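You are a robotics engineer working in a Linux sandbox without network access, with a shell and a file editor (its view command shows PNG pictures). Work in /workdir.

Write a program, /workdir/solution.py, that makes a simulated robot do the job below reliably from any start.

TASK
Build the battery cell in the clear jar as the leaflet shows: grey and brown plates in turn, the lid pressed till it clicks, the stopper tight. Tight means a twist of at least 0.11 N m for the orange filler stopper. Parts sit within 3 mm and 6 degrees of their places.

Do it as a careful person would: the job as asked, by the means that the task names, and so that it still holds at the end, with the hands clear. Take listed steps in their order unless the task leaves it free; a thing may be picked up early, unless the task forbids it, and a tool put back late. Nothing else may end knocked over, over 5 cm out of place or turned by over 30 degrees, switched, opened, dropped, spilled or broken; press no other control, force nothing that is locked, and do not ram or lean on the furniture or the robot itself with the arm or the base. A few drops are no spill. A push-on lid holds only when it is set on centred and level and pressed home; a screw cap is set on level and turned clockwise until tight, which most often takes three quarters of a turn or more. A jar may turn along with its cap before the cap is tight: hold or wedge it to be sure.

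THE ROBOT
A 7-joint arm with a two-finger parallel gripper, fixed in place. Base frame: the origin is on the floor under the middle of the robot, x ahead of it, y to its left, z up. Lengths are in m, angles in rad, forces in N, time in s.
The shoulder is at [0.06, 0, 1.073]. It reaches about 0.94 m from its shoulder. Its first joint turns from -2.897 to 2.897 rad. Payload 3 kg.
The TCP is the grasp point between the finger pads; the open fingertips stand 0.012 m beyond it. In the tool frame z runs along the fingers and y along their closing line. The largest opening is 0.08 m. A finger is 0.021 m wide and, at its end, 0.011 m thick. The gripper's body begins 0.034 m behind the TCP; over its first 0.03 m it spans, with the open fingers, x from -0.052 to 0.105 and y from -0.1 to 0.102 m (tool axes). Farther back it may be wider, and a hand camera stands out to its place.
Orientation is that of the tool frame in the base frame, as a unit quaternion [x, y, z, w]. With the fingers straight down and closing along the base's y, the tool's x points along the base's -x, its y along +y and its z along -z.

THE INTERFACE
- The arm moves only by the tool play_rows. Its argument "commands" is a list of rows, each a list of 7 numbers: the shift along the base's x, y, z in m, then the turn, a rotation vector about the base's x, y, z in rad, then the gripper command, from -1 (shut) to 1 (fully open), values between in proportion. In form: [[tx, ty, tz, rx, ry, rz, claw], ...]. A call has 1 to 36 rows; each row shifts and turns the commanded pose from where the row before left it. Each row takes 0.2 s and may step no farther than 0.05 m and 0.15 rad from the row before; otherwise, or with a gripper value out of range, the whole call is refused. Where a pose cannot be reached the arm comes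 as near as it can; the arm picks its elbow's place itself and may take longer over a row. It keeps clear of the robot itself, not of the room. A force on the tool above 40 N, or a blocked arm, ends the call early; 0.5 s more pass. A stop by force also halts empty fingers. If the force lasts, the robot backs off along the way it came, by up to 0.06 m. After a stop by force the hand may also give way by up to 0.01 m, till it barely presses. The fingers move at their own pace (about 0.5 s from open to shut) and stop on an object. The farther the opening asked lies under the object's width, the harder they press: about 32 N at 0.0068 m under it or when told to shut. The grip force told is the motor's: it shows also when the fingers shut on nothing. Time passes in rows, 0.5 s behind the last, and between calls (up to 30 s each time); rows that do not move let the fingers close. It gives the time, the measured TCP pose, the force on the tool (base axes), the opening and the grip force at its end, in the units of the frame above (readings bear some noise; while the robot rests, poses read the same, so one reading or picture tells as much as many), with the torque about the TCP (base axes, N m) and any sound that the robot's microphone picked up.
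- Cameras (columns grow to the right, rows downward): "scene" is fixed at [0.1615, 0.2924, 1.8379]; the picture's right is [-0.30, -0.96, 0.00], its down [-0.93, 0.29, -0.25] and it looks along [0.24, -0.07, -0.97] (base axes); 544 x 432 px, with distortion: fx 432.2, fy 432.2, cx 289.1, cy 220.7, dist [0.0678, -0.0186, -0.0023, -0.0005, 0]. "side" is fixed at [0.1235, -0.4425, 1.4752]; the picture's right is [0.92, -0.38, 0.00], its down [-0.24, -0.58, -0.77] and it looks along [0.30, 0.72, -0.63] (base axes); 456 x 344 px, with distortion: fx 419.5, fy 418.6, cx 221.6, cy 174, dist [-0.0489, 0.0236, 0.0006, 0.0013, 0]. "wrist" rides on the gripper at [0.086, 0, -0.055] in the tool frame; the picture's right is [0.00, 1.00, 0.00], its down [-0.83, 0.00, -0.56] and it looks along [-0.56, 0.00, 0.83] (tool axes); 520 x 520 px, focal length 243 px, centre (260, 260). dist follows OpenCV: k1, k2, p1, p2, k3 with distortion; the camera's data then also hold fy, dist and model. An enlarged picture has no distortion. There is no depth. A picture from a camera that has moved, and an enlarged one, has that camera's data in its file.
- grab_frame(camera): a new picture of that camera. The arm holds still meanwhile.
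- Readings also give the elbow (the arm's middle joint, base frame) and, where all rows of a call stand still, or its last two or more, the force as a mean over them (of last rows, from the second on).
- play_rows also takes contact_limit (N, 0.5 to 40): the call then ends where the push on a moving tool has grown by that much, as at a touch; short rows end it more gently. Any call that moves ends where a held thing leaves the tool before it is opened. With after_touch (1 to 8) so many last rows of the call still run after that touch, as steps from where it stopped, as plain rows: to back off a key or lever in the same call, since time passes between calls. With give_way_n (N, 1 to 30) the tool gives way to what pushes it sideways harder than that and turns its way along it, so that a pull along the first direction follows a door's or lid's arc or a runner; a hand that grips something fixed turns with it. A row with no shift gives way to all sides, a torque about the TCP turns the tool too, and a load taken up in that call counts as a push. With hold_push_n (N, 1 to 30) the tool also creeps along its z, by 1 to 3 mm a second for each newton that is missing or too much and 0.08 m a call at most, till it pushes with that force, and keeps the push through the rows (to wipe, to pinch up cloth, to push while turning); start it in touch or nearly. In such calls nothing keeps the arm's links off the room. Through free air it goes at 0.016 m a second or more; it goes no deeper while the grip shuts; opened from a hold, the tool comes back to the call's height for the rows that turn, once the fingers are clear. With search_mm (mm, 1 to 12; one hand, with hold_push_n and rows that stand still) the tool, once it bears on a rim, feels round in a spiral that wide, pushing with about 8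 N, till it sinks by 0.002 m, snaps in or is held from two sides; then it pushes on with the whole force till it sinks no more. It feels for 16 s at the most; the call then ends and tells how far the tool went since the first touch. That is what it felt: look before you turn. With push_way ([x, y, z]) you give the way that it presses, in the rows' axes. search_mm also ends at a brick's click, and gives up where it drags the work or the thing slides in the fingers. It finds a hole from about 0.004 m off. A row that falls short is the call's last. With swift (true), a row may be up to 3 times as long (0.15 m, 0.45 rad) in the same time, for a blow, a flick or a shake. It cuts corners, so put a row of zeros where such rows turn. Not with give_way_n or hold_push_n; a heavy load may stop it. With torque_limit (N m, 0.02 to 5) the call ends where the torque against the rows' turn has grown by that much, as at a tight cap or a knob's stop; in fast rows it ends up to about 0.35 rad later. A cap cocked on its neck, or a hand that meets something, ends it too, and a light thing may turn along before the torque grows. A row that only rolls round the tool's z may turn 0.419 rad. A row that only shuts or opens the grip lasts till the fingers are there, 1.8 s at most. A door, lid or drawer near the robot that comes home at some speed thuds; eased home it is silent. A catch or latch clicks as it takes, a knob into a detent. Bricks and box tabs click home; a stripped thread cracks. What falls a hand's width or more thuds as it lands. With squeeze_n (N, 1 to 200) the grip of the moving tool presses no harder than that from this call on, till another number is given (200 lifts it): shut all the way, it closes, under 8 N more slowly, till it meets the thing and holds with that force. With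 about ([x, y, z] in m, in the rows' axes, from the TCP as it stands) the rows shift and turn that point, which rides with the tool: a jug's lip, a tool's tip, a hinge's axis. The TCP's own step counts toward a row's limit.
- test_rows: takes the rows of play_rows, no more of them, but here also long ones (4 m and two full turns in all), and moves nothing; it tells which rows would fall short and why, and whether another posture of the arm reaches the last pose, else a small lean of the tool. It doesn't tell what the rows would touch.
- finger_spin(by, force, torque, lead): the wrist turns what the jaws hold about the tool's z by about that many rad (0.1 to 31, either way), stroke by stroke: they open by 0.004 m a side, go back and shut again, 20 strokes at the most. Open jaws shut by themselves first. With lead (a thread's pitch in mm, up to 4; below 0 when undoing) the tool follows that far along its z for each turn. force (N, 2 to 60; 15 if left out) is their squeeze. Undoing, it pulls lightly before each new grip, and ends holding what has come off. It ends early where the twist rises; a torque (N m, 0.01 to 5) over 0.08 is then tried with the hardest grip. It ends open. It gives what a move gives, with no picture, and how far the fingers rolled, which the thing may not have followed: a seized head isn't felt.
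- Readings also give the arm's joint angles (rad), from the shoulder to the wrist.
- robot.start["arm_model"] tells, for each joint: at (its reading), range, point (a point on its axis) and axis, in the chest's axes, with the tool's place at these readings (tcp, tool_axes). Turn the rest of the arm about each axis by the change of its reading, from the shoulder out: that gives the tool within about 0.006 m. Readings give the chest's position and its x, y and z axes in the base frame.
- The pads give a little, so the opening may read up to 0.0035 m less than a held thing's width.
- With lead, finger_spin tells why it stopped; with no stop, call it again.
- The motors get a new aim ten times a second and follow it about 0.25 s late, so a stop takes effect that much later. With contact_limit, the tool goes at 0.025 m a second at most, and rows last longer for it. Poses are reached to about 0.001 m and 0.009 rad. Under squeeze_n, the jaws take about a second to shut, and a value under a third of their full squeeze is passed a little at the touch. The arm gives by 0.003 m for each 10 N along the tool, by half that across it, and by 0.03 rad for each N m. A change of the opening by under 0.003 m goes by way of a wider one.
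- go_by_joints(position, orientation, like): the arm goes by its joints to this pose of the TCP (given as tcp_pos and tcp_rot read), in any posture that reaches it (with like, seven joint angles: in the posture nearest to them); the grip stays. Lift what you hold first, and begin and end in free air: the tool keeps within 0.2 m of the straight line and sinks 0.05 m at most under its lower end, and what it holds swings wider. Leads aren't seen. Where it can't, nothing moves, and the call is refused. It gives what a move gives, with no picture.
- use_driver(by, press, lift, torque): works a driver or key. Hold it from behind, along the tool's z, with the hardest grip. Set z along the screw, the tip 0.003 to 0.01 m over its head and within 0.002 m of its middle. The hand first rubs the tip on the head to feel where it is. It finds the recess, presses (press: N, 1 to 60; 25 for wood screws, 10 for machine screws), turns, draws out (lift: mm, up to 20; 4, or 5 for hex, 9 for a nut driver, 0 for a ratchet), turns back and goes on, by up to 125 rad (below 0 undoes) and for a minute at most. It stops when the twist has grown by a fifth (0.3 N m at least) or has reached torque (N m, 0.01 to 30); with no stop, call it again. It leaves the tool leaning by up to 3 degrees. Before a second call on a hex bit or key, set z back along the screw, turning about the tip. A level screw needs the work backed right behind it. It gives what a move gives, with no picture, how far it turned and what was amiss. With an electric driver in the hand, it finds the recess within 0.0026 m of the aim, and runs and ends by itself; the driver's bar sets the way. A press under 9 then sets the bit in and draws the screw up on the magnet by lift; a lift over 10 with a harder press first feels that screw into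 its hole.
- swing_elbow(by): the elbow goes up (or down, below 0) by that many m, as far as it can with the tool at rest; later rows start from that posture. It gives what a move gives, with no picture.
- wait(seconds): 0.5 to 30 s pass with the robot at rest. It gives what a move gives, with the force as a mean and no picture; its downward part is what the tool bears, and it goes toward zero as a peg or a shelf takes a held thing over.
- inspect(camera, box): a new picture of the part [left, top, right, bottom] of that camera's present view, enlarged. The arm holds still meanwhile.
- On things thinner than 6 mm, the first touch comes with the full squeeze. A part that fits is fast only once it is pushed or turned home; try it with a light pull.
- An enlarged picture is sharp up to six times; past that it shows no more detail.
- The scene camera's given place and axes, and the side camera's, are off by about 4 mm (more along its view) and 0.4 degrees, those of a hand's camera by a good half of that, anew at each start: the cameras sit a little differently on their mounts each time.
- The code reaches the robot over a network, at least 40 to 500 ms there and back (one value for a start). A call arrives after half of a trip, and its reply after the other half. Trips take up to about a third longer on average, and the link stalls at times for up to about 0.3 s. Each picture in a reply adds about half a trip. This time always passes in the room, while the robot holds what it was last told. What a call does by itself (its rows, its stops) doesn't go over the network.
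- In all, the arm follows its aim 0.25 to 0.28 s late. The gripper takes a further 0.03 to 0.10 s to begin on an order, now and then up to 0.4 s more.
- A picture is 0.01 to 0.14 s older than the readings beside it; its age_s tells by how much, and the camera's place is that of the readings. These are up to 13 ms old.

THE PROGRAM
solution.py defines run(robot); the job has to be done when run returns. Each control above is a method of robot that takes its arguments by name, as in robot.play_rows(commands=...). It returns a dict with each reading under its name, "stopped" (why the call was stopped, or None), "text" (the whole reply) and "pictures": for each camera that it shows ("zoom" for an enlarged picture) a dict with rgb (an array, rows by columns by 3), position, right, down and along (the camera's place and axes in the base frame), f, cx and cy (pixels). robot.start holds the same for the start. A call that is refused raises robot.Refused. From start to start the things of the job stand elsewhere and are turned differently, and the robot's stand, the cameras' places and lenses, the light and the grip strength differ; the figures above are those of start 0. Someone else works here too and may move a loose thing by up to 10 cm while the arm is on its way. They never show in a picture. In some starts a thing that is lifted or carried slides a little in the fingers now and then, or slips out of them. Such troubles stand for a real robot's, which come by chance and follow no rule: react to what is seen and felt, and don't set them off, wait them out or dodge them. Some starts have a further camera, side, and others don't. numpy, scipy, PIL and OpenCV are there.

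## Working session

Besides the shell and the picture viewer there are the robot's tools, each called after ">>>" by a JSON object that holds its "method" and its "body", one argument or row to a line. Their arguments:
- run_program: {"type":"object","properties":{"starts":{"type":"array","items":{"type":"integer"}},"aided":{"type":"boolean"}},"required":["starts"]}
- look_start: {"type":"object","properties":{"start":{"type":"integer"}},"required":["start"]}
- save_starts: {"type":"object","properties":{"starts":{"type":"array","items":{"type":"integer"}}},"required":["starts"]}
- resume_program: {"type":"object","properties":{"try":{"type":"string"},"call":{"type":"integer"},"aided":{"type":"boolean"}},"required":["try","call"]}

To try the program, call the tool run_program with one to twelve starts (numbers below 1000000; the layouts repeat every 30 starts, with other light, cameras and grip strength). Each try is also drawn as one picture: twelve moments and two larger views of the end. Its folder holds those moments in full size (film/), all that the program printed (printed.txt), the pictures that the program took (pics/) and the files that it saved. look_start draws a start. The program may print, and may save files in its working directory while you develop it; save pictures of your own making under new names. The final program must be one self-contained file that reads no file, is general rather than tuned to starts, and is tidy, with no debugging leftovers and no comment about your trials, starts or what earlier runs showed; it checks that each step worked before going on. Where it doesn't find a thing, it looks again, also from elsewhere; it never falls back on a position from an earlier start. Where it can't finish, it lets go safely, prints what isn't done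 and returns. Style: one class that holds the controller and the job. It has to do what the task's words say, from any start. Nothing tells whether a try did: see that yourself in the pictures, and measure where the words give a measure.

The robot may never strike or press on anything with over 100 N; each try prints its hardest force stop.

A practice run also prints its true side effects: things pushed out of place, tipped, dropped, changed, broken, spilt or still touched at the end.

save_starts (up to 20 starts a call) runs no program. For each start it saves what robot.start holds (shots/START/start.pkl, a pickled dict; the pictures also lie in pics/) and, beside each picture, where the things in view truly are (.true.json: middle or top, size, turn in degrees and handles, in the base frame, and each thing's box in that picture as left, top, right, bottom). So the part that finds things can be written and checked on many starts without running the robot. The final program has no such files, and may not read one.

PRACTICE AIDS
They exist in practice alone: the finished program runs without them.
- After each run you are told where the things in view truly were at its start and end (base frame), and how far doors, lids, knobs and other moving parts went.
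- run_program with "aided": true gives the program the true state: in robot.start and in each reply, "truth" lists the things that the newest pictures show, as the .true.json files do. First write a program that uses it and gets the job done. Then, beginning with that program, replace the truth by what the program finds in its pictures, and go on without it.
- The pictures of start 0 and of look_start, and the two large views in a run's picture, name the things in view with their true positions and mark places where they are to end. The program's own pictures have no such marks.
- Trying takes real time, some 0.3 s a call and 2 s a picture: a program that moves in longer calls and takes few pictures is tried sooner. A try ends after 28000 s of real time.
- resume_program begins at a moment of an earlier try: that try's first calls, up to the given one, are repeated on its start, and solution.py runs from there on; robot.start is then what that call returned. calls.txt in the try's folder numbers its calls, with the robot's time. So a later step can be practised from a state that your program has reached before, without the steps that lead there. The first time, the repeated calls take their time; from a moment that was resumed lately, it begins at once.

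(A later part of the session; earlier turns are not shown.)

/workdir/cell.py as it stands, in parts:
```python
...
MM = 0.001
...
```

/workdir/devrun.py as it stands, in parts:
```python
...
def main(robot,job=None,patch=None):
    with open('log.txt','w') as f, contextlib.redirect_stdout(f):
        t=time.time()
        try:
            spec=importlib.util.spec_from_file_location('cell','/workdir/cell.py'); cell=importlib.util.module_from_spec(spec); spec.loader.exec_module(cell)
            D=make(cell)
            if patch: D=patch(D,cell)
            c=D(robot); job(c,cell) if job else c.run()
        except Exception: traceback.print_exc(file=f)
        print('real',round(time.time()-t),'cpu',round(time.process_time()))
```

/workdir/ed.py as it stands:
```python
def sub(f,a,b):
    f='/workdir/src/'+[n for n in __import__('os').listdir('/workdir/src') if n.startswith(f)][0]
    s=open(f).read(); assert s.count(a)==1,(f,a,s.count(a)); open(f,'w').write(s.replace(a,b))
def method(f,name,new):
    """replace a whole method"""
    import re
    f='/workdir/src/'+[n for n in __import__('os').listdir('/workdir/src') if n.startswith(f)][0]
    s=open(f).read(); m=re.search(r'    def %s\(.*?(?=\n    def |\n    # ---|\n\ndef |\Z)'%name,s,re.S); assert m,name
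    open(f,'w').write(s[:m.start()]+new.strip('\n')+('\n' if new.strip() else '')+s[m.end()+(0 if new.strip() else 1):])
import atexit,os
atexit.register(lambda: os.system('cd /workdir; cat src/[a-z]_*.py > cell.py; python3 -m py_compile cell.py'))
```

```bash
cd /workdir; sed -i "s/print('real',round(time.time()-t),'cpu',round(time.process_time()))/import resource; print('real',round(time.time()-t),'cpu',round(time.process_time()),'MB',resource.getrusage(0).ru_maxrss\/\/1000)/" devrun.py; tail -2 devrun.py; cat src/b_models.py; cat drops.py; cat sm
```

```text
        except Exception: traceback.print_exc(file=f)
        import resource; print('real',round(time.time()-t),'cpu',round(time.process_time()),'MB',resource.getrusage(0).ru_maxrss//1000)


def plate_shape(colour):
    solids = [(colour, block((-40, 40), (-2, 2), (0, 68))), (colour, block((18, 32), (-2, 2), (68, 95)))]
    if colour == BROWN:
        solids += [(CREAM, block((-40, 40), (side * 2, side * 2.03), (0, 52))) for side in (-1, 1)]
    return make_shape(*solids)


def rack_shape(slots):
    return make_shape((WOOD, block((-55, 55), (-20 * slots - 5, 20 * slots + 5), (0, 26))))


def strap_shape(length, colour):
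    return make_shape((LEAD, block((-11, 11), (-length / 2, length / 2), (0, 12))),
                      (LEAD, drum((6.3, 6.3, 5), (12, 34.5, 36))), (colour, drum(4.8, (36, 36.1))))


def jar_shape():
    ribs = [(ANY, np.vstack([block(xs, (y - 1.4, y + 1.4), (8, 70)), block(xs, (y - 0.35, y + 0.35), [77])]))
            for xs in ((-41, -35), (35, 41)) for y in range(-36, 37, 8)]
    labels = [(colour, block(xs, (-42.35, -42.3), (45.8, 65.8))) for colour, xs in ((BLUE, (-35, -15)), (RED, (15, 35)))]
    return make_shape((GLASS, block((-45, 45), (-42, 42), (0, 80))), *ribs, *labels)


def lid_shape():
    prints = [solid for colour, side in ((BLUE, -1), (RED, 1)) for solid in (
        (colour, drum(11.5, (41, 41.1), 25 * side)), (ANY, drum(7.6, (41.1, 41.2), 25 * side)),
        (colour, block((21 * side, 39 * side), (-37, -19), (41, 41.1))))]
    return make_shape((BLACK, block((-48, 48), (-45, 45), (0, 41))), (BLACK, drum(11.8, (41, 55))), *prints)


SHAPES = {
    "base": make_shape((WOOD, block((-75, 75), (-70, 70), (0, 11))), (WOOD, block((-62, 62), (-58, 58), (11, 33))),
                       (GLASS, block((-46, 46), (-43, 43), (12, 92)))),
    "jar": jar_shape(),
    "grey rack": rack_shape(5),
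    "brown rack": rack_shape(4),
    "grey plate": plate_shape(LEAD),
    "brown plate": plate_shape(BROWN),
    "long strap": strap_shape(73, BLUE),
    "short strap": strap_shape(57, RED),
    "lid": lid_shape(),
    "stopper": make_shape((ORANGE, drum((6.1, 7.1, 7.1), (0, 1, 9.1))), (ORANGE, drum((14.15, 14.15, 7), (9.1, 26.3, 28.3)))),
    "leaflet": make_shape((CREAM, block((-215, 215), (0, 3), (0, 305)))),
    "rest": make_shape((WOOD, block((-30, 30), (-30, 30), (0, 15))), (ANY, drum(7.3, (15, 15.1)))),
}
FINGER = make_shape((ANY, block((-9, 9), (0, 12), (-6, 12))), (ANY, block((-10.5, 10.5), (4, 19), (-13, -6))),
                    (ANY, block((-11, 11), (8, 26), (-34, -13))))
FINGER_HULL = make_shape(*FINGER.solids, (ANY, block((-10.5, 10.5), (0, 8), (-34, -6))))  # its hollow side can pinch too
HAND = make_shape((ANY, block((-22, 22), (-103, 103), (-55, -33))), (ANY, block((-33, 33), (-105, 105), (-105, -55))),
                  (ANY, block((-55, -22), (-25, 25), (-92, -39))), (ANY, block((22, 72), (-12, 12), (-100, -64))),
                  (ANY, block((72, 113), (-18, 18), (-90, -46))), (ANY, block((-50, 50), (-90, 90), (-160, -105))))

# Tint (red over green, blue over green, brightness; as logarithms, against the table's) of each colour.
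PALETTE = [(np.float32(mean), 1 / np.float32(scatter)) for mean, scatter in (
    ((0.02, -0.012, -0.25), (0.03, 0.022, 0.4)),  # table
    ((0.365, -0.475, -0.45), (0.035, 0.055, 0.35)),  # wood
    ((0.135, -0.1, -0.65), (0.03, 0.025, 0.45)),  # lead
    ((0.12, -0.08, -1.25), (0.028, 0.024, 0.38)),  # black
    ((0.48, -0.33, -1.25), (0.05, 0.04, 0.35)),  # brown
    ((0.185, -0.21, -0.15), (0.035, 0.028, 0.33)),  # cream
    ((1.2, -0.21, -0.55), (0.22, 0.06, 0.3)),  # red
    ((-0.27, 0.38, -0.52), (0.1, 0.1, 0.3)),  # blue
    ((0.76, -0.88, -0.42), (0.06, 0.12, 0.3)))]  # orange
CRUISE = 0.09  # longer ways keep above all that stands this high, known or not
HOVER = 0.075  # the hand first stops this far before a grasp
APPROACH, RELEASE = 14 * MM, 7 * MM  # the fingers open by this much more than a part is wide
TABLE_HEIGHT = 0.74  # a first guess; the close look at the jar measures it
ARM_RADII = np.array([0.065, 0.075, 0.09, 0.075, 0.07, 0.085])
MOUNT_SPREAD = np.array([2.5 * MM, 2.5 * MM, 3.5 * MM, 0.3 * DEG, 0.3 * DEG, 0.3 * DEG])

# How a thing can rest on the table, as turns from upright.
RESTS = {kind: [(0, 0, 0)] for kind in SHAPES}
RESTS["leaflet"] = [X * -30.4 * DEG]
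RESTS["stopper"] += [X * 90 * DEG, X * 180 * DEG]
RESTS["long strap"] = RESTS["short strap"] = [(0, 0, 0), Y * 90 * DEG]
RESTS["grey plate"] = RESTS["brown plate"] = [X * 90 * DEG, X * -90 * DEG]


def grip(centre, closing, lean, width, approach=-Z, floor=None, back=0.0, twist=0, room=APPROACH, feel=0.0, hang=False, cost=0.0):
    """The two ways, in a part's frame, to shut along `closing` on `centre` (mm), leaning about that line.
    `take` is the tool's pose as it shuts, `tool` its pose as it carries the part.

    With a `floor` the fingertips stay just above it; with `feel` they then feel their way on by so many mm.
    With a `twist` the hand comes turned by so many degrees, and the part turns into line as the fingers shut.
    With `hang` the part is to swing upright between the fingers afterwards."""
    def tool(at, side, ahead):
        matrix = pose(at * MM)
        matrix[:3, :3] = np.column_stack([np.cross(side, ahead), side, ahead])
        return matrix

    centre, ahead = np.array(centre, float), Rotation.from_rotvec(closing * lean * DEG).apply(approach)
    at = centre - back * ahead
    if floor is not None:
        at -= approach * (at @ approach + floor + 1.5 + 12 * np.cos(lean * DEG) + 9 * abs(np.sin(lean * DEG)))
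    return [SimpleNamespace(take=tool(at, side, ahead) @ pose(turn=Z * twist * DEG), twist=twist * DEG, feel=approach * feel * MM,
                            tool=tool(centre + 8 * Z, side, -Z) if hang else tool(at, side, ahead), centre=centre * MM,
                            width=width * MM, opening=min(width * MM + room, 0.08), release=min((width + 3) * MM + RELEASE, 0.08),
                            hang=hang, cost=cost + (lean / 60) ** 2)
            for side in (closing, -closing)]


ROUND = [np.array([np.cos(angle), np.sin(angle), 0]) for angle in np.arange(0, 180, 15) * DEG]
PLATE_GRIPS = [g for lean in range(-90, 91, 15) for g in grip((25, 0, 88), X, lean, 14)]
STRAP_GRIPS = [g for lean in range(-30, 31, 10) for g in grip((0, 0, 6), X, lean, 22, floor=0, cost=2)] + [
    g for way, lean in product(ROUND, range(-45, 46, 15)) for g in grip((0, 0, 25), way, lean, 12.6, floor=13)]
GRIPS = {
    "grey plate": PLATE_GRIPS, "brown plate": PLATE_GRIPS, "long strap": STRAP_GRIPS, "short strap": STRAP_GRIPS,
    "lid": [g for way, lean in product(ROUND, range(-50, 51, 10)) for g in grip((0, 0, 48), way, lean, 23.6, floor=40.5)],
    "stopper": [g for way, lean in product(ROUND, range(-130, 131, 10)) for g in grip((0, 0, 18), way, lean, 28.6, back=3.5)],
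}

# Less certain grips, for parts that have fallen over or lie where the usual grips don't reach them.
FALLEN_PLATE_GRIPS = [
    *(g for side, (lean, cost) in product((1, -1), ((0, 9), (25, 7), (40, 6), (-25, 9), (-40, 9)))
      for g in grip((25, 0, 79.5), X, side * lean, 14, -side * Y, floor=-1.5, feel=4, hang=True, cost=cost)),
    *(g for face, x, lean in product((Y, -Y), (0, -15), (0, -25, 25))
      for g in grip((x, 0, 34), Z, lean, 68, face, floor=-1.5, feel=4, cost=6)),
    *(g for y, lean in product((-5, 5), range(-60, 61, 20)) for g in grip((25, y, 88), X, lean, 14, cost=4)),
    *(g for x, z, inwards, span in ((25, 88, 0, 75), (-5, 62, -15, 45), (-33, 62, -45, 60), (33, 34, 105, 30), (-33, 34, -90, 45),
                                    (33, 7, 135, 60), (-33, 7, -135, 60), (0, 7, 180, 45))
      for lean in range(-span, span + 1, 15)
      for g in grip((x, 0, z), Y, lean, 4, pose(turn=Y * inwards * DEG)[:3, :3] @ -Z, room=10 * MM, cost=4))]
FALLEN_STRAP_GRIPS = [g for way, side, lean in product(ROUND, (1, -1), range(-30, 46, 15))
                      for g in grip((0, 0, 27), way, lean, 12.6, np.cross(way, Z) * side, back=6, hang=True, cost=3)]
SPARE_GRIPS = {
    "grey plate": FALLEN_PLATE_GRIPS, "brown plate": FALLEN_PLATE_GRIPS,
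    "long strap": FALLEN_STRAP_GRIPS, "short strap": FALLEN_STRAP_GRIPS, "lid": [],
    "stopper": [g for way, lean, (twist, room) in product(ROUND, range(-135, 136, 15), ((0, 8), (-20, 12), (20, 12)))
                for g in grip((0, 0, 18), way, lean, 28.6, back=7, twist=twist, room=room * MM, cost=3)] + [
        g for way, side, twist in product(ROUND, (1, -1), (-15, 0, 15))
        for g in grip((0, 0, 14), Z, 0, 28.3, way * side, back=4, twist=twist, cost=3)],
}


def berths(host, at, turn, depth, symmetry=1, slides=(0,)):
    """Where a part goes: its place (mm) and turn (degrees) in the frame of the thing that takes it, from how
    high above that place (mm) this thing already guides it, and how far (mm) it may be left to slide by itself."""
    return [SimpleNamespace(host=host, at=pose((at + slide * Z) * MM, Z * (turn + 360 * k / symmetry) * DEG),
                            depth=(depth - slide) * MM, slide=slide * MM, cost=slide / 4)
            for slide in slides for k in range(symmetry)]


# The parts in the leaflet's order, each with its seats. The plates go from the back slot to the front one.
STEPS = [(("grey plate", "brown plate")[k % 2], berths("jar", (0, 32 - 8 * k, 8), (180, 0)[k % 2], 69, slides=(0, 10, 20, 30)))
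         for k in range(9)] + [
    ("long strap", berths("jar", (-25, 0, 97), 0, 7, 2)), ("short strap", berths("jar", (25, 0, 97), 0, 7, 2)),
    ("lid", berths("jar", (0, 0, 74), 0, 22)), ("stopper", berths("lid", (0, 0, 53.5), 0, 4, 24))]
JAR_SLOTS = [berth for y in range(-32, 33, 8) for berth in berths("jar", (0, y, 8), 0, 69, 2)]
CENTRE_OF_PLATE = SHAPES["grey plate"].middle[None]
ATTEMPTS, COLLISIONS = 16, 4  # the job is given up after so many tries at one step, or collisions in all
TWIST, PITCH = 0.16, 3  # the stopper is turned until this torque (N m); its thread's pitch (mm)
STOPPER_WIDTH = 28.6 * MM
SPIN_START = -1.7  # the last joint's angle from which it has room for whole strokes
SCREWED_DOWN = 50 * MM  # a tight stopper stands no higher over the lid's rim
LOOSE_SQUEEZES = (10, 7, 5, 4)  # N: enough to hold a part, too little to keep it from swinging
AWKWARD = 5  # a grip that strains more is avoided if there is another way
DETOUR = 6  # the cost of setting a part down to take it anew, as against the strain of a grip
"""dev only: opens the fingers on the way to practise recovery"""
import numpy as np, os, re
def patcher(p_lift,p_travel,kinds=None,seed=0):
    def patch(D,m):
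        class P(D):
            rng=None; fuse=None; seen=set()
            def hold(s,thing,at,hang=False):
                super().hold(thing,at,hang)
                if s.rng is None: s.rng=np.random.default_rng(int(abs(s.things['lid'].pose[0,3])*1e3)+seed)
                s.fuse=None
                if thing.name not in s.seen and (kinds is None or thing.kind in kinds):
                    s.seen.add(thing.name); u=s.rng.random()
                    s.fuse=0 if u<p_lift else 1 if u<p_lift+p_travel else None
            def follow(s,poses,**o):
                if s.held and s.fuse is not None:
                    if s.fuse==0:
                        s.fuse=None; k=int(s.rng.integers(min(2,len(poses)),len(poses)+1))
                        super().follow(poses[:k],**o); s.log('INJECT',s.held.thing.name,k,len(poses),s.tool[:3,3]*1e3)
                        w=(s.width+.012)/.04-1
                        s.note(s.robot.play_rows(commands=[[0]*6+[w],[0]*6+[w],[0]*6+[w],[0]*6+[-1],[0]*6+[-1],[0]*6+[-1]]))
                        return super().follow(poses[k:],**o)
                    s.fuse-=1
                return super().follow(poses,**o)
        return P
    return patch
#!/bin/bash
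# compact summary of troubles
for d in runs/$1_start*; do echo "== ${d#runs/}"; grep -h "INJECT\|Trying\|Giving\|STOPPED\|HEARD\|Error\|could not\|built\|^real\|spin\|height\|unscrew" $d/log.txt | grep -v "twist at the wrist rose to the torque asked for$" | sed 's/the twist at the wrist rose to the torque asked for/rose/; s/Trying again, as //' | cut -c1-${2:-90} | uniq -c | sed 's/^ *//; s/^1 //' | head -${3:-14} | tr '\n' ';'; echo; done
```

```bash
cd /workdir; python3 - <<'E'
from ed import *
sub('b','SCREWED_DOWN = 50 * MM','SCREWED_DOWN = 49 * MM')
E
grep -n SCREWED_DOWN cell.py | head -2; cat solution.py
```

```text
336:SCREWED_DOWN = 49 * MM  # a tight stopper stands no higher over the lid's rim
1510:        elif self.stopper_height() > SCREWED_DOWN:
import sys; sys.path.insert(0,'/workdir'); import devrun
def run(robot): devrun.main(robot)
```

>>> {"method": "run_program", "body": {
  "starts": [100,101,102,103,104,105,106,107,108,109,120,123]
}}

```text
start 100: the program ran to its end; ended at 576 s after 276 calls; force stops 0; side effects: none; picture: runs/030_start100/film.png
truly, at the start (base frame, m): grey negative plate middle [0.1, 0.545, 0.794], turned -31.0 degrees; grey negative plate middle [0.121, 0.579, 0.794], turned -31.0 degrees; grey negative plate middle [0.141, 0.613, 0.794], turned -31.0 degrees; grey negative plate middle [0.162, 0.648, 0.794], turned -31.0 degrees; grey negative plate middle [0.182, 0.682, 0.794], turned -31.0 degrees; long post strap middle [-0.044, 0.736, 0.758], turned -80.0 degrees; brown positive plate middle [0.369, 0.179, 0.794], turned -32.0 degrees; brown positive plate middle [0.39, 0.213, 0.794], turned -32.0 degrees; brown positive plate middle [0.411, 0.247, 0.794], turned -32.0 degrees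; brown positive plate middle [0.432, 0.28, 0.794], turned -32.0 degrees; short post strap middle [0.211, 0.326, 0.758], turned -178.0 degrees; black cell lid middle [0.466, 0.409, 0.767], turned 54.0 degrees; orange filler stopper middle [0.291, 0.592, 0.754], turned -80.0 degrees; clear cell jar middle [0.255, 0.467, 0.792], turned -45.0 degrees; grey plate board middle [0.141, 0.613, 0.753], turned -31.0 degrees; vent rest middle [0.414, 0.513, 0.748], turned -45.0 degrees
truly, at the end (base frame, m): grey negative plate middle [0.277, 0.489, 0.808], turned -45.0 degrees; grey negative plate middle [0.265, 0.478, 0.808], turned -45.0 degrees; grey negative plate middle [0.254, 0.466, 0.808], turned -45.0 degrees; grey negative plate middle [0.243, 0.456, 0.808], turned -45.0 degrees; grey negative plate middle [0.231, 0.445, 0.808], turned -46.0 degrees; long post strap middle [0.236, 0.485, 0.867], turned -45.0 degrees; brown positive plate middle [0.272, 0.484, 0.808], turned -45.0 degrees; brown positive plate middle [0.26, 0.472, 0.808], turned -45.0 degrees; brown positive plate middle [0.249, 0.461, 0.808], turned -45.0 degrees; brown positive plate middle [0.238, 0.45, 0.808], turned -45.0 degrees; short post strap middle [0.272, 0.449, 0.867], turned 135.0 degrees; black cell lid middle [0.254, 0.467, 0.854], turned -46.0 degrees; orange filler stopper middle [0.254, 0.467, 0.887], turned 16.0 degrees; clear cell jar middle [0.254, 0.467, 0.792], turned -45.0 degrees

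start 101: the program ran to its end; ended at 657 s after 295 calls; force stops 0; side effects: none; picture: runs/030_start101/film.png
truly, at the start (base frame, m): grey negative plate middle [0.452, -0.489, 0.794], turned -175.0 degrees; grey negative plate middle [0.455, -0.529, 0.794], turned -175.0 degrees; grey negative plate middle [0.459, -0.569, 0.794], turned -175.0 degrees; grey negative plate middle [0.462, -0.609, 0.794], turned -175.0 degrees; grey negative plate middle [0.465, -0.649, 0.794], turned -175.0 degrees; long post strap middle [0.217, -0.344, 0.758], turned -129.0 degrees; brown positive plate middle [0.042, -0.357, 0.794], turned 168.0 degrees; brown positive plate middle [0.034, -0.396, 0.794], turned 168.0 degrees; brown positive plate middle [0.026, -0.435, 0.794], turned 168.0 degrees; brown positive plate middle [0.018, -0.475, 0.794], turned 168.0 degrees; short post strap middle [-0.187, -0.478, 0.758], turned -112.0 degrees; black cell lid middle [0.325, -0.57, 0.767], turned 1.0 degrees; orange filler stopper middle [0.2, -0.601, 0.754], turned 92.0 degrees; brown plate board middle [0.03, -0.416, 0.753], turned 168.0 degrees; clear cell jar middle [0.2, -0.46, 0.792], turned 180.0 degrees; vent rest middle [0.12, -0.605, 0.748], turned 180.0 degrees
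truly, at the end (base frame, m): grey negative plate middle [0.199, -0.492, 0.808], turned 180.0 degrees; grey negative plate middle [0.199, -0.476, 0.808], turned 180.0 degrees; grey negative plate middle [0.199, -0.46, 0.808], turned 180.0 degrees; grey negative plate middle [0.199, -0.444, 0.808], turned 180.0 degrees; grey negative plate middle [0.199, -0.428, 0.808], turned 180.0 degrees; long post strap middle [0.224, -0.46, 0.867], turned 179.0 degrees; brown positive plate middle [0.199, -0.484, 0.808], turned 180.0 degrees; brown positive plate middle [0.199, -0.468, 0.808], turned 180.0 degrees; brown positive plate middle [0.2, -0.452, 0.808], turned 180.0 degrees; brown positive plate middle [0.2, -0.436, 0.808], turned 180.0 degrees; short post strap middle [0.175, -0.46, 0.867], turned -1.0 degrees; black cell lid middle [0.199, -0.46, 0.854], turned 180.0 degrees; orange filler stopper middle [0.199, -0.46, 0.887], turned 1.0 degrees; clear cell jar middle [0.199, -0.46, 0.792], turned 180.0 degrees; brown plate board middle [0.03, -0.416, 0.753], turned 169.0 degrees; vent rest middle [0.12, -0.605, 0.748], turned 180.0 degrees

start 102: the program ran to its end; ended at 1539 s after 579 calls; force stops 0; side effects: none; picture: runs/030_start102/film.png
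truly, at the start (base frame, m): grey negative plate middle [0.382, 0.428, 0.794], turned -106.0 degrees; grey negative plate middle [0.421, 0.417, 0.794], turned -106.0 degrees; grey negative plate middle [0.459, 0.406, 0.794], turned -106.0 degrees; grey negative plate middle [0.497, 0.394, 0.794], turned -106.0 degrees; grey negative plate middle [0.536, 0.383, 0.794], turned -106.0 degrees; long post strap middle [0.464, 0.643, 0.758], turned -27.0 degrees; brown positive plate middle [0.558, 0.005, 0.794], turned -103.0 degrees; brown positive plate middle [0.597, -0.004, 0.794], turned -103.0 degrees; brown positive plate middle [0.636, -0.012, 0.794], turned -103.0 degrees; brown positive plate middle [0.675, -0.021, 0.794], turned -103.0 degrees; short post strap middle [0.486, -0.192, 0.758], turned 115.0 degrees; black cell lid middle [0.679, 0.244, 0.767], turned 8.0 degrees; orange filler stopper middle [0.618, 0.181, 0.754], turned -94.0 degrees; clear cell jar middle [0.51, 0.2, 0.792], turned -90.0 degrees; grey plate board middle [0.459, 0.406, 0.753], turned -106.0 degrees; vent rest middle [0.655, 0.12, 0.748], turned -90.0 degrees
truly, at the end (base frame, m): grey negative plate middle [0.542, 0.2, 0.808], turned -90.0 degrees; grey negative plate middle [0.525, 0.2, 0.808], turned -90.0 degrees; grey negative plate middle [0.51, 0.2, 0.808], turned -90.0 degrees; grey negative plate middle [0.493, 0.2, 0.808], turned -90.0 degrees; grey negative plate middle [0.478, 0.2, 0.808], turned -90.0 degrees; long post strap middle [0.51, 0.225, 0.867], turned -89.0 degrees; brown positive plate middle [0.533, 0.2, 0.808], turned -90.0 degrees; brown positive plate middle [0.517, 0.2, 0.808], turned -90.0 degrees; brown positive plate middle [0.501,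 0.2, 0.808], turned -90.0 degrees; brown positive plate middle [0.486, 0.2, 0.808], turned -90.0 degrees; short post strap middle [0.51, 0.175, 0.867], turned 90.0 degrees; black cell lid middle [0.51, 0.2, 0.854], turned -91.0 degrees; orange filler stopper middle [0.51, 0.2, 0.887], turned 138.0 degrees; clear cell jar middle [0.51, 0.2, 0.792], turned -90.0 degrees

start 103: the program ran to its end; ended at 556 s after 262 calls; force stops 0; side effects: none; picture: runs/030_start103/film.png
truly, at the start (base frame, m): grey negative plate middle [0.397, 0.517, 0.794], turned -87.0 degrees; grey negative plate middle [0.437, 0.519, 0.794], turned -87.0 degrees; grey negative plate middle [0.477, 0.521, 0.794], turned -87.0 degrees; grey negative plate middle [0.517, 0.523, 0.794], turned -87.0 degrees; grey negative plate middle [0.557, 0.525, 0.794], turned -87.0 degrees; long post strap middle [0.518, 0.63, 0.758], turned -66.0 degrees; brown positive plate middle [0.432, 0.026, 0.794], turned -93.0 degrees; brown positive plate middle [0.472, 0.023, 0.794], turned -93.0 degrees; brown positive plate middle [0.512, 0.021, 0.794], turned -93.0 degrees; brown positive plate middle [0.552, 0.019, 0.794], turned -93.0 degrees; short post strap middle [0.407, 0.181, 0.758], turned -149.0 degrees; black cell lid middle [0.666, 0.506, 0.767], turned 180.0 degrees; orange filler stopper middle [0.699, 0.079, 0.754], turned -94.0 degrees; clear cell jar middle [0.51, 0.3, 0.792], turned -90.0 degrees; vent rest middle [0.655, 0.22, 0.748], turned -90.0 degrees; grey plate board middle [0.477, 0.521, 0.753], turned -87.0 degrees
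truly, at the end (base frame, m): grey negative plate middle [0.542, 0.3, 0.808], turned -90.0 degrees; grey negative plate middle [0.526, 0.301, 0.808], turned -90.0 degrees; grey negative plate middle [0.51, 0.301, 0.808], turned -90.0 degrees; grey negative plate middle [0.494, 0.3, 0.808], turned -90.0 degrees; grey negative plate middle [0.478, 0.301, 0.808], turned -90.0 degrees; long post strap middle [0.511, 0.326, 0.867], turned -90.0 degrees; brown positive plate middle [0.534, 0.301, 0.808], turned -90.0 degrees; brown positive plate middle [0.518, 0.301, 0.808], turned -90.0 degrees; brown positive plate middle [0.502, 0.3, 0.808], turned -90.0 degrees; brown positive plate middle [0.486, 0.3, 0.808], turned -90.0 degrees; short post strap middle [0.51, 0.276, 0.867], turned -90.0 degrees; black cell lid middle [0.51, 0.3, 0.854], turned -90.0 degrees; orange filler stopper middle [0.51, 0.3, 0.887], turned -47.0 degrees; clear cell jar middle [0.51, 0.3, 0.792], turned -90.0 degrees

start 104: the program ran to its end; ended at 648 s after 259 calls; force stops 0; side effects: none; picture: runs/030_start104/film.png
truly, at the start (base frame, m): grey negative plate middle [0.076, 0.69, 0.794], turned -55.0 degrees; grey negative plate middle [0.109, 0.713, 0.794], turned -55.0 degrees; grey negative plate middle [0.142, 0.736, 0.794], turned -55.0 degrees; grey negative plate middle [0.175, 0.758, 0.794], turned -55.0 degrees; grey negative plate middle [0.208, 0.781, 0.794], turned -55.0 degrees; long post strap middle [-0.017, 0.826, 0.758], turned -35.0 degrees; brown positive plate middle [0.434, 0.27, 0.794], turned -58.0 degrees; brown positive plate middle [0.468, 0.291, 0.794], turned -58.0 degrees; brown positive plate middle [0.502,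 0.312, 0.794], turned -58.0 degrees; brown positive plate middle [0.536, 0.333, 0.794], turned -58.0 degrees; short post strap middle [0.518, 0.468, 0.758], turned -99.0 degrees; black cell lid middle [0.293, 0.683, 0.767], turned 37.0 degrees; orange filler stopper middle [0.142, 0.479, 0.754], turned -51.0 degrees; clear cell jar middle [0.29, 0.502, 0.792], turned -45.0 degrees; grey plate board middle [0.142, 0.736, 0.753], turned -55.0 degrees; vent rest middle [0.449, 0.548, 0.748], turned -45.0 degrees
truly, at the end (base frame, m): grey negative plate middle [0.314, 0.525, 0.808], turned -45.0 degrees; grey negative plate middle [0.302, 0.513, 0.808], turned -45.0 degrees; grey negative plate middle [0.291, 0.502, 0.808], turned -45.0 degrees; grey negative plate middle [0.279, 0.491, 0.808], turned -45.0 degrees; grey negative plate middle [0.268, 0.48, 0.808], turned -45.0 degrees; long post strap middle [0.274, 0.52, 0.867], turned -46.0 degrees; brown positive plate middle [0.307, 0.519, 0.808], turned -45.0 degrees; brown positive plate middle [0.296, 0.508, 0.808], turned -45.0 degrees; brown positive plate middle [0.285, 0.497, 0.808], turned -45.0 degrees; brown positive plate middle [0.273, 0.486, 0.808], turned -45.0 degrees; short post strap middle [0.308, 0.486, 0.867], turned -45.0 degrees; black cell lid middle [0.291, 0.502, 0.853], turned -45.0 degrees; orange filler stopper middle [0.291, 0.502, 0.887], turned 44.0 degrees; clear cell jar middle [0.29, 0.502, 0.792], turned -45.0 degrees

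start 105: the program ran to its end; ended at 1171 s after 530 calls; force stops 0; side effects: none; picture: runs/030_start105/film.png
truly, at the start (base frame, m): grey negative plate middle [0.142, 0.73, 0.794], turned -53.0 degrees; grey negative plate middle [0.174, 0.753, 0.794], turned -53.0 degrees; grey negative plate middle [0.206, 0.777, 0.794], turned -53.0 degrees; grey negative plate middle [0.239, 0.801, 0.794], turned -53.0 degrees; grey negative plate middle [0.271, 0.825, 0.794], turned -53.0 degrees; long post strap middle [0.103, 0.6, 0.758], turned 49.0 degrees; brown positive plate middle [0.378, 0.33, 0.794], turned -21.0 degrees; brown positive plate middle [0.392, 0.368, 0.794], turned -21.0 degrees; brown positive plate middle [0.406, 0.405, 0.794], turned -21.0 degrees; brown positive plate middle [0.421, 0.442, 0.794], turned -21.0 degrees; short post strap middle [0.588, 0.388, 0.758], turned -97.0 degrees; black cell lid middle [0.384, 0.734, 0.767], turned 139.0 degrees; orange filler stopper middle [0.228, 0.513, 0.754], turned 42.0 degrees; brown plate board middle [0.399, 0.386, 0.753], turned -21.0 degrees; clear cell jar middle [0.29, 0.573, 0.792], turned -45.0 degrees; vent rest middle [0.449, 0.619, 0.748], turned -45.0 degrees
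truly, at the end (base frame, m): grey negative plate middle [0.313, 0.595, 0.808], turned -45.0 degrees; grey negative plate middle [0.302, 0.583, 0.808], turned -45.0 degrees; grey negative plate middle [0.29, 0.572, 0.808], turned -45.0 degrees; grey negative plate middle [0.279, 0.561, 0.808], turned -45.0 degrees; grey negative plate middle [0.268, 0.55, 0.808], turned -45.0 degrees; long post strap middle [0.273, 0.59, 0.867], turned -45.0 degrees; brown positive plate middle [0.307, 0.589, 0.808], turned -45.0 degrees; brown positive plate middle [0.296, 0.577, 0.808], turned -45.0 degrees; brown positive plate middle [0.284, 0.566, 0.808], turned -45.0 degrees; brown positive plate middle [0.273, 0.555, 0.808], turned -45.0 degrees; short post strap middle [0.309, 0.554, 0.867], turned -44.0 degrees; black cell lid middle [0.359, 0.651, 0.767], turned 135.0 degrees; orange filler stopper middle [0.228, 0.513, 0.754], turned 42.0 degrees; clear cell jar middle [0.29, 0.572, 0.792], turned -45.0 degrees; brown plate board middle [0.399, 0.386, 0.753], turned -21.0 degrees

start 106: the program ran to its end; ended at 969 s after 441 calls; force stops 0; side effects: none; picture: runs/030_start106/film.png
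truly, at the start (base frame, m): grey negative plate middle [0.079, 0.593, 0.794], turned -44.0 degrees; grey negative plate middle [0.107, 0.622, 0.794], turned -44.0 degrees; grey negative plate middle [0.135, 0.65, 0.794], turned -44.0 degrees; grey negative plate middle [0.163, 0.679, 0.794], turned -44.0 degrees; grey negative plate middle [0.191, 0.707, 0.794], turned -44.0 degrees; long post strap middle [0.186, 0.346, 0.758], turned 75.0 degrees; brown positive plate middle [0.431, 0.285, 0.794], turned -63.0 degrees; brown positive plate middle [0.467, 0.303, 0.794], turned -63.0 degrees; brown positive plate middle [0.502, 0.322, 0.794], turned -63.0 degrees; brown positive plate middle [0.538, 0.34, 0.794], turned -63.0 degrees; short post strap middle [0.548, 0.14, 0.758], turned 105.0 degrees; black cell lid middle [0.057, 0.825, 0.767], turned 170.0 degrees; orange filler stopper middle [0.345, 0.37, 0.76], turned 99.0 degrees; grey plate board middle [0.135, 0.65, 0.753], turned -44.0 degrees; clear cell jar middle [0.29, 0.431, 0.792], turned -45.0 degrees
truly, at the end (base frame, m): grey negative plate middle [0.313, 0.453, 0.808], turned -45.0 degrees; grey negative plate middle [0.302, 0.442, 0.808], turned -45.0 degrees; grey negative plate middle [0.291, 0.431, 0.808], turned -45.0 degrees; grey negative plate middle [0.279, 0.419, 0.808], turned -45.0 degrees; grey negative plate middle [0.268, 0.408, 0.808], turned -45.0 degrees; long post strap middle [0.273, 0.449, 0.867], turned -45.0 degrees; brown positive plate middle [0.307, 0.448, 0.808], turned -45.0 degrees; brown positive plate middle [0.296, 0.436, 0.808], turned -45.0 degrees; brown positive plate middle [0.285, 0.425, 0.808], turned -45.0 degrees; brown positive plate middle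 [0.273, 0.414, 0.808], turned -45.0 degrees; short post strap middle [0.308, 0.413, 0.867], turned 134.0 degrees; black cell lid middle [0.29, 0.431, 0.853], turned -45.0 degrees; orange filler stopper middle [0.29, 0.431, 0.887], turned -53.0 degrees; clear cell jar middle [0.29, 0.431, 0.792], turned -45.0 degrees

start 107: the program ran to its end; ended at 576 s after 250 calls; force stops 0; side effects: none; picture: runs/030_start107/film.png
truly, at the start (base frame, m): grey negative plate middle [-0.012, 0.526, 0.794], turned -37.0 degrees; grey negative plate middle [0.012, 0.558, 0.794], turned -37.0 degrees; grey negative plate middle [0.036, 0.59, 0.794], turned -37.0 degrees; grey negative plate middle [0.06, 0.622, 0.794], turned -37.0 degrees; grey negative plate middle [0.084, 0.654, 0.794], turned -37.0 degrees; long post strap middle [0.257, 0.805, 0.758], turned -143.0 degrees; brown positive plate middle [0.314, 0.264, 0.794], turned -77.0 degrees; brown positive plate middle [0.353, 0.272, 0.794], turned -77.0 degrees; brown positive plate middle [0.392, 0.281, 0.794], turned -77.0 degrees; brown positive plate middle [0.431, 0.29, 0.794], turned -77.0 degrees; short post strap middle [0.528, 0.205, 0.758], turned 146.0 degrees; black cell lid middle [0.24, 0.659, 0.767], turned -82.0 degrees; orange filler stopper middle [0.52, 0.331, 0.754], turned -42.0 degrees; grey plate board middle [0.036, 0.59, 0.753], turned -37.0 degrees; clear cell jar middle [0.219, 0.502, 0.792], turned -45.0 degrees
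truly, at the end (base frame, m): grey negative plate middle [0.242, 0.525, 0.808], turned -45.0 degrees; grey negative plate middle [0.231, 0.514, 0.808], turned -45.0 degrees; grey negative plate middle [0.22, 0.502, 0.808], turned -45.0 degrees; grey negative plate middle [0.208, 0.491, 0.808], turned -45.0 degrees; grey negative plate middle [0.197, 0.48, 0.808], turned -45.0 degrees; long post strap middle [0.203, 0.52, 0.867], turned -45.0 degrees; brown positive plate middle [0.236, 0.52, 0.808], turned -45.0 degrees; brown positive plate middle [0.225, 0.509, 0.808], turned -45.0 degrees; brown positive plate middle [0.214, 0.497, 0.808], turned -45.0 degrees; brown positive plate middle [0.203, 0.486, 0.808], turned -45.0 degrees; short post strap middle [0.237, 0.486, 0.867], turned 135.0 degrees; black cell lid middle [0.219, 0.502, 0.854], turned -45.0 degrees; orange filler stopper middle [0.219, 0.502, 0.887], turned 17.0 degrees; clear cell jar middle [0.219, 0.502, 0.792], turned -45.0 degrees; brown plate board middle [0.373, 0.277, 0.753], turned -78.0 degrees

start 108: the program ran to its end; ended at 672 s after 330 calls; force stops 0; side effects: none; picture: runs/030_start108/film.png
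truly, at the start (base frame, m): grey negative plate middle [0.078, 0.729, 0.794], turned -36.0 degrees; grey negative plate middle [0.101, 0.761, 0.794], turned -36.0 degrees; grey negative plate middle [0.125, 0.793, 0.794], turned -36.0 degrees; grey negative plate middle [0.148, 0.826, 0.794], turned -36.0 degrees; grey negative plate middle [0.172, 0.858, 0.794], turned -36.0 degrees; long post strap middle [0.156, 0.516, 0.758], turned 39.0 degrees; brown positive plate middle [0.419, 0.395, 0.794], turned -38.0 degrees; brown positive plate middle [0.444, 0.427, 0.794], turned -38.0 degrees; brown positive plate middle [0.469, 0.458, 0.794], turned -38.0 degrees; brown positive plate middle [0.494, 0.49, 0.794], turned -38.0 degrees; short post strap middle [0.355, 0.343, 0.758], turned 159.0 degrees; black cell lid middle [0.286, 0.747, 0.767], turned 62.0 degrees; orange filler stopper middle [0.549, 0.582, 0.754], turned 34.0 degrees; clear cell jar middle [0.255, 0.608, 0.792], turned -45.0 degrees; brown plate board middle [0.456, 0.442, 0.753], turned -38.0 degrees; vent rest middle [0.414, 0.654, 0.748], turned -45.0 degrees
truly, at the end (base frame, m): grey negative plate middle [0.278, 0.63, 0.808], turned -45.0 degrees; grey negative plate middle [0.267, 0.619, 0.808], turned -45.0 degrees; grey negative plate middle [0.255, 0.607, 0.808], turned -45.0 degrees; grey negative plate middle [0.244, 0.596, 0.808], turned -45.0 degrees; grey negative plate middle [0.233, 0.585, 0.808], turned -45.0 degrees; long post strap middle [0.238, 0.625, 0.867], turned -45.0 degrees; brown positive plate middle [0.272, 0.625, 0.808], turned -45.0 degrees; brown positive plate middle [0.261, 0.613, 0.808], turned -45.0 degrees; brown positive plate middle [0.25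, 0.602, 0.808], turned -45.0 degrees; brown positive plate middle [0.238, 0.59, 0.808], turned -45.0 degrees; short post strap middle [0.273, 0.59, 0.867], turned 135.0 degrees; black cell lid middle [0.255, 0.608, 0.854], turned -45.0 degrees; orange filler stopper middle [0.255, 0.608, 0.887], turned 49.0 degrees; clear cell jar middle [0.255, 0.608, 0.792], turned -45.0 degrees

start 109: the program ran to its end; ended at 636 s after 255 calls; force stops 0; side effects: none; picture: runs/030_start109/film.png
truly, at the start (base frame, m): grey negative plate middle [0.064, 0.667, 0.794], turned -65.0 degrees; grey negative plate middle [0.101, 0.684, 0.794], turned -65.0 degrees; grey negative plate middle [0.137, 0.701, 0.794], turned -65.0 degrees; grey negative plate middle [0.173, 0.717, 0.794], turned -65.0 degrees; grey negative plate middle [0.209, 0.734, 0.794], turned -65.0 degrees; long post strap middle [-0.032, 0.614, 0.758], turned -52.0 degrees; brown positive plate middle [0.36, 0.263, 0.794], turned -38.0 degrees; brown positive plate middle [0.385, 0.295, 0.794], turned -38.0 degrees; brown positive plate middle [0.409, 0.326, 0.794], turned -38.0 degrees; brown positive plate middle [0.434, 0.357, 0.794], turned -38.0 degrees; short post strap middle [0.546, 0.515, 0.758], turned 6.0 degrees; black cell lid middle [0.358, 0.675, 0.767], turned -41.0 degrees; orange filler stopper middle [0.378, 0.583, 0.754], turned -48.0 degrees; clear cell jar middle [0.29, 0.502, 0.792], turned -45.0 degrees; grey plate board middle [0.137, 0.701, 0.753], turned -65.0 degrees
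truly, at the end (base frame, m): grey negative plate middle [0.313, 0.524, 0.808], turned -45.0 degrees; grey negative plate middle [0.302, 0.513, 0.808], turned -45.0 degrees; grey negative plate middle [0.29, 0.501, 0.808], turned -45.0 degrees; grey negative plate middle [0.279, 0.49, 0.808], turned -45.0 degrees; grey negative plate middle [0.267, 0.479, 0.808], turned -45.0 degrees; long post strap middle [0.273, 0.52, 0.867], turned -45.0 degrees; brown positive plate middle [0.307, 0.519, 0.808], turned -45.0 degrees; brown positive plate middle [0.296, 0.507, 0.808], turned -45.0 degrees; brown positive plate middle [0.285, 0.496, 0.808], turned -45.0 degrees; brown positive plate middle [0.273, 0.484, 0.808], turned -45.0 degrees; short post strap middle [0.308, 0.485, 0.867], turned -45.0 degrees; black cell lid middle [0.29, 0.502, 0.854], turned -45.0 degrees; orange filler stopper middle [0.29, 0.502, 0.887], turned -120.0 degrees; clear cell jar middle [0.29, 0.502, 0.792], turned -45.0 degrees; brown plate board middle [0.397, 0.31, 0.753], turned -38.0 degrees

start 120: the program did not end by itself; ended at 445 s after 222 calls; force stops 0; side effects: none; picture: runs/030_start120/film.png
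truly, at the start (base frame, m): grey negative plate middle [0.325, 0.494, 0.794], turned -107.0 degrees; grey negative plate middle [0.364, 0.482, 0.794], turned -107.0 degrees; grey negative plate middle [0.402, 0.47, 0.794], turned -107.0 degrees; grey negative plate middle [0.44, 0.458, 0.794], turned -107.0 degrees; grey negative plate middle [0.478, 0.446, 0.794], turned -107.0 degrees; long post strap middle [0.658, 0.623, 0.758], turned -113.0 degrees; brown positive plate middle [0.4, -0.024, 0.794], turned -104.0 degrees; brown positive plate middle [0.438, -0.034, 0.794], turned -104.0 degrees; brown positive plate middle [0.477, -0.044, 0.794], turned -104.0 degrees; brown positive plate middle [0.516, -0.054, 0.794], turned -104.0 degrees; short post strap middle [0.331, 0.217, 0.758], turned -96.0 degrees; black cell lid middle [0.742, 0.04, 0.767], turned 116.0 degrees; orange filler stopper middle [0.611, 0.173, 0.754], turned 15.0 degrees; grey plate board middle [0.402, 0.47, 0.753], turned -107.0 degrees; clear cell jar middle [0.46, 0.25, 0.792], turned -90.0 degrees
truly, at the end (base frame, m): grey negative plate middle [0.492, 0.251, 0.808], turned -90.0 degrees; grey negative plate middle [0.476, 0.251, 0.808], turned -90.0 degrees; grey negative plate middle [0.46, 0.251, 0.808], turned -90.0 degrees; grey negative plate middle [0.444, 0.251, 0.808], turned -90.0 degrees; grey negative plate middle [0.428, 0.251, 0.808], turned -90.0 degrees; long post strap middle [0.46, 0.276, 0.867], turned 90.0 degrees; brown positive plate middle [0.484, 0.251, 0.808], turned -90.0 degrees; brown positive plate middle [0.468, 0.251, 0.808], turned -90.0 degrees; brown positive plate middle [0.452, 0.251, 0.808], turned -90.0 degrees; brown positive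 plate middle [0.436, 0.251, 0.808], turned -90.0 degrees; short post strap middle [0.459, 0.226, 0.867], turned -90.0 degrees; black cell lid middle [0.46, 0.25, 0.854], turned -90.0 degrees; orange filler stopper middle [0.611, 0.173, 0.754], turned 15.0 degrees; vent rest middle [0.607, 0.108, 0.748], turned -76.0 degrees; clear cell jar middle [0.46, 0.25, 0.792], turned -90.0 degrees; brown plate board middle [0.458, -0.039, 0.753], turned -104.0 degrees

start 123: the program ran to its end; ended at 573 s after 250 calls; force stops 0; side effects: none; picture: runs/030_start123/film.png
truly, at the start (base frame, m): grey negative plate middle [0.067, 0.592, 0.794], turned -42.0 degrees; grey negative plate middle [0.094, 0.621, 0.794], turned -42.0 degrees; grey negative plate middle [0.121, 0.651, 0.794], turned -42.0 degrees; grey negative plate middle [0.149, 0.68, 0.794], turned -42.0 degrees; grey negative plate middle [0.176, 0.71, 0.794], turned -42.0 degrees; long post strap middle [0.06, 0.807, 0.758], turned -53.0 degrees; brown positive plate middle [0.363, 0.276, 0.794], turned -48.0 degrees; brown positive plate middle [0.393, 0.303, 0.794], turned -48.0 degrees; brown positive plate middle [0.423, 0.329, 0.794], turned -48.0 degrees; brown positive plate middle [0.453, 0.356, 0.794], turned -48.0 degrees; short post strap middle [0.528, 0.484, 0.758], turned -111.0 degrees; black cell lid middle [0.254, 0.807, 0.767], turned 149.0 degrees; orange filler stopper middle [0.22, 0.427, 0.754], turned -90.0 degrees; clear cell jar middle [0.29, 0.502, 0.792], turned -45.0 degrees; grey plate board middle [0.121, 0.651, 0.753], turned -42.0 degrees; vent rest middle [0.449, 0.548, 0.748], turned -45.0 degrees
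truly, at the end (base frame, m): grey negative plate middle [0.313, 0.524, 0.808], turned -45.0 degrees; grey negative plate middle [0.302, 0.513, 0.808], turned -45.0 degrees; grey negative plate middle [0.29, 0.502, 0.808], turned -45.0 degrees; grey negative plate middle [0.279, 0.491, 0.808], turned -45.0 degrees; grey negative plate middle [0.268, 0.479, 0.808], turned -45.0 degrees; long post strap middle [0.273, 0.52, 0.867], turned -46.0 degrees; brown positive plate middle [0.307, 0.519, 0.808], turned -45.0 degrees; brown positive plate middle [0.296, 0.508, 0.808], turned -45.0 degrees; brown positive plate middle [0.284, 0.496, 0.808], turned -45.0 degrees; brown positive plate middle [0.273, 0.485, 0.808], turned -45.0 degrees; short post strap middle [0.307, 0.484, 0.867], turned -45.0 degrees; black cell lid middle [0.29, 0.502, 0.854], turned -45.0 degrees; orange filler stopper middle [0.29, 0.502, 0.887], turned -23.0 degrees; clear cell jar middle [0.29, 0.502, 0.792], turned -45.0 degrees; brown plate board middle [0.408, 0.316, 0.753], turned -48.0 degrees
```

```bash
cd /workdir; grep -v cand runs/030_start105/log.txt | grep -n "lid" | cut -c1-200 | head -30; echo; grep -v "cand\|find" runs/030_start102/log.txt | sed -n '/snap/,$p' | cut -c1-170 | head -70
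```

```text
9:[14|49] find lid False [71.8] [385.  731.  766.7]
157:[85|455] plan lid 2.17 (0.0236, array([ 0.2, -0. , -1. ]), 'jar')
158:[86|462] confirm lid 0.73 0.77 [-0.1  2.9  0.2 -0.1 -0.1 -0.3]
159:[87|466] confirm lid 0.68 0.85 [-0.3  0.   0.2 -0.   0.1 -0. ]
160:[87|470] grip lid 0.0226 [-0.6 -0.7  0.   0.   0.3 -0.1]
161:[88|472] held lid [0.61, 0.52] 0.72 [-0.1  0.4  0.   0.   0.   0.1]
162:[88|472] plan lid 1.21 (0.0226, array([ 0.2,  0. , -1. ]), 'jar')
165:Trying again, as the lid slipped out of the fingers.
166:[91|485] find lid True [62.4 56.9 56.1 53.4] [358.9 650.5 766.3]
167:[91|485] find lid False [] 0
168:[94|502] find lid True [63.5] [359.1 651.1 766.8]
169:[94|502] find lid False [] 0
170:Trying again, as the lid can't be taken as it lies.
171:[97|518] find lid True [53.7 53.3 53.2 52.9] [363.4 655.8 767.1]
172:[97|518] find lid False [] 0
173:[100|535] find lid True [] 0
174:[100|535] find lid False [] 0
175:[103|548] find lid True [65.3 65.1 61.5 58.9 56.7 50.6 50.2] [363.7 647.9 770.4]
176:[103|548] find lid False [42.6 41.  40.7 38.7] [360.4 663.8 767.5]
177:[106|566] find lid True [45.5] [360.4 652.  765.8]
178:[106|566] find lid False [] 0
179:Trying again, as the lid can't be taken as it lies.
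180:[109|583] find lid True [57.  53.  52.5 51.4 47.1 45.7] [359.3 650.8 766. ]
181:[109|583] find lid False [] 0
182:[112|600] find lid True [63.4] [358.8 651.1 766.6]
183:[112|600] find lid False [] 0
184:Trying again, as the lid can't be taken as it lies.
185:[115|617] find lid True [60.5 55.9 50.2 47.3] [359.3 650.7 765.8]
186:[115|617] find lid False [] 0
187:[118|634] find lid True [60.] [358.9 651.2 766.8]

[77|410] HEARD snap
[77|410] lower lid 12 -0.1 [-0.2  0.3  0.1] snap
[78|412] confirm lid 0.84 0.89 [-0.3 -0.2  0.1  0.1  0.3 -0. ]
[78|412] seated lid [-0.1  0.4  0.  -0.1  0.1  0.3]
[81|425] plan stopper 21.9 (0.0286, array([ 0. , -1. , -0.3]), 'lid')
[82|445] confirm stopper 0.7 0.94 [ 0.3  0.   0.1 -0.5  1.1  0.3]
[83|448] confirm stopper 0.7 0.92 [-0.6  0.3  0.4  0.   0.1 -0.3]
[83|453] grip stopper 0.0318 [-0.3  0.5  0.5  0.3 -0.4 -0. ]
Trying again, as the stopper is not between the fingers.
[92|513] plan stopper 23.09 (0.0286, array([ 0. , -1. , -0.3]), 'lid')
[93|534] confirm stopper 0.71 0.93 [-0.3  0.4  0.3 -0.6  0.6  0.1]
[94|537] confirm stopper 0.7 0.92 [ 0.1  0.1  0.4  0.3  0.3 -0.5]
[94|542] grip stopper 0.0321 [-0.2  0.2  0.2 -0.1 -0.2 -0.2]
Trying again, as the stopper is not between the fingers.
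[103|601] plan stopper 22.43 (0.0286, array([ 0. , -1. , -0.3]), 'lid')
[104|622] confirm stopper 0.71 0.93 [ 0.2  0.1  0.2  0.4  1.1 -0.3]
[105|625] confirm stopper 0.68 0.92 [-0.5  0.2  0.6  0.3  0.3 -0.1]
[105|630] grip stopper 0.0317 [ 0.4 -0.1  0.3  0.2  0.2 -0.2]
Trying again, as the stopper is not between the fingers.
[114|689] plan stopper 25.58 (0.0286, array([ 0.2, -0.9, -0.3]), 'lid')
[115|710] confirm stopper 0.72 0.96 [ 0.3 -0.5  1.2  0.3  2.4  0.9]
[116|713] confirm stopper 0.67 0.9 [-0.9  0.6 -0.7 -0.  -1.1  0. ]
[116|718] grip stopper 0.0319 [-0.3 -0.2 -0.2  0.1  0.1  0.4]
Trying again, as the stopper is not between the fingers.
[125|778] plan stopper 25.63 (0.0286, array([ 0. , -1. , -0.3]), 'lid')
[126|799] confirm stopper 0.69 0.93 [-0.1  0.2  0.3  0.3  0.8 -0.1]
[127|802] confirm stopper 0.69 0.92 [-0.2  0.1  0.4  0.1  0.6 -0.2]
[127|806] grip stopper 0.032 [ 0.6  0.3 -0.6  0.3  0.1 -0.1]
Trying again, as the stopper is not between the fingers.
[136|866] plan stopper 25.54 (0.0286, array([ 0.2, -0.9, -0.3]), 'lid')
[137|886] confirm stopper 0.73 0.95 [ 0.6 -0.1  1.   0.8  2.2  0.2]
[138|890] confirm stopper 0.68 0.9 [-1.3  0.3 -0.5  0.1 -0.9  0.6]
[138|894] grip stopper 0.032 [ 0.  -0.2 -0.6 -0.1 -0.2 -0.1]
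Trying again, as the stopper is not between the fingers.
[147|957] plan stopper 21.57 (0.0286, array([ 0. , -0.9, -0.5]), 'lid')
[148|978] confirm stopper 0.74 0.92 [-0.8  0.3 -0.  -0.   1.8  1. ]
[149|981] confirm stopper 0.79 0.93 [-0.2  0.1 -0.4 -0.3 -1.1  0.3]
[149|986] grip stopper 0.0312 [-0.6 -0.1  1.2  0.1 -0.  -0. ]
Trying again, as the stopper is not between the fingers.
[158|1047] plan stopper 18.98 (0.0286, array([ 0. , -0.9, -0.5]), 'lid')
[159|1059] confirm stopper 0.75 0.93 [-0.6  0.2  0.   0.2  1.4  0.5]
[160|1062] confirm stopper 0.77 0.92 [-0.3 -0.2  0.1 -0.2 -0.9  0.6]
[160|1066] grip stopper 0.0313 [ 0.1 -0.1  0.8  0.2  0.2 -0.1]
Trying again, as the stopper is not between the fingers.
[169|1126] plan stopper 23.47 (0.0286, array([ 0.2, -0.9, -0.3]), 'lid')
[170|1150] confirm stopper 0.68 0.92 [ 0.5 -0.6  0.8 -0.2  0.9  1.1]
[171|1153] confirm stopper 0.66 0.9 [-0.7  0.6 -0.2  0.1 -0.7 -0.6]
[171|1158] grip stopper 0.032 [-0.1  0.4  0.6  0.2 -0.1  0.4]
Trying again, as the stopper is not between the fingers.
[180|1219] plan stopper 20.98 (0.0286, array([ 0. , -0.9, -0.5]), 'lid')
[181|1240] confirm stopper 0.76 0.93 [-0.5 -0.   0.1  0.   1.8  1.2]
[182|1243] confirm stopper 0.77 0.94 [-0.5  0.  -0.2  0.1 -1.1  0.2]
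[182|1247] grip stopper 0.0311 [-0.4  0.1  0.   0.   0.1  0.2]
Trying again, as the stopper is not between the fingers.
[191|1306] plan stopper 26.67 (0.0286, array([ 0. , -1. , -0.3]), 'lid')
[192|1327] confirm stopper 0.69 0.93 [-0.3  0.3  0.4  0.8  0.5 -0.3]
[193|1330] confirm stopper 0.68 0.92 [-0.  -0.1  0.2  0.  -0.1 -0. ]
[193|1335] grip stopper 0.0313 [-0.6 -0.3 -0.  -0.  -0.  -0. ]
Trying again, as the stopper is not between the fingers.
[202|1396] plan stopper 15.96 (0.0286, array([ 0. , -0.9, -0.5]), 'lid')
[203|1416] confirm stopper 0.75 0.95 [-0.1  0.   0.3  0.5  1.5  0.9]
[204|1419] confirm stopper 0.76 0.9 [-1.   0.1  0.  -0.1 -0.7 -0.3]
[204|1424] grip stopper 0.0274 [-0.2 -1.   1.2 -0.1  0.1  0.2]
[205|1425] held stopper [0.86, 0.81] 0.93 [-0.5  0.2  0.5  0.1 -0.3  0.1]
[205|1425] plan stopper 9.3 (0.0274, array([-0. , -0.9, -0.5]), 'lid')
[206|1439] held stopper [0.89, 0.84] 0.96 [-0.1  0.1 -0.4  0.1  0.1 -0. ]
[206|1445] lower stopper 3 -0.3 [ 0.4 -0.6  0.8] snap
[207|1448] confirm stopper 0.73 0.9 [-0.2  0.8 -0.8  1.2  0.3 -0.3]
[207|1448] seated stopper [-0.3  0.4 -1.   1.2 -0.1 -0.1]
[207|1504] STOPPED it has come off its thread and is still held
```

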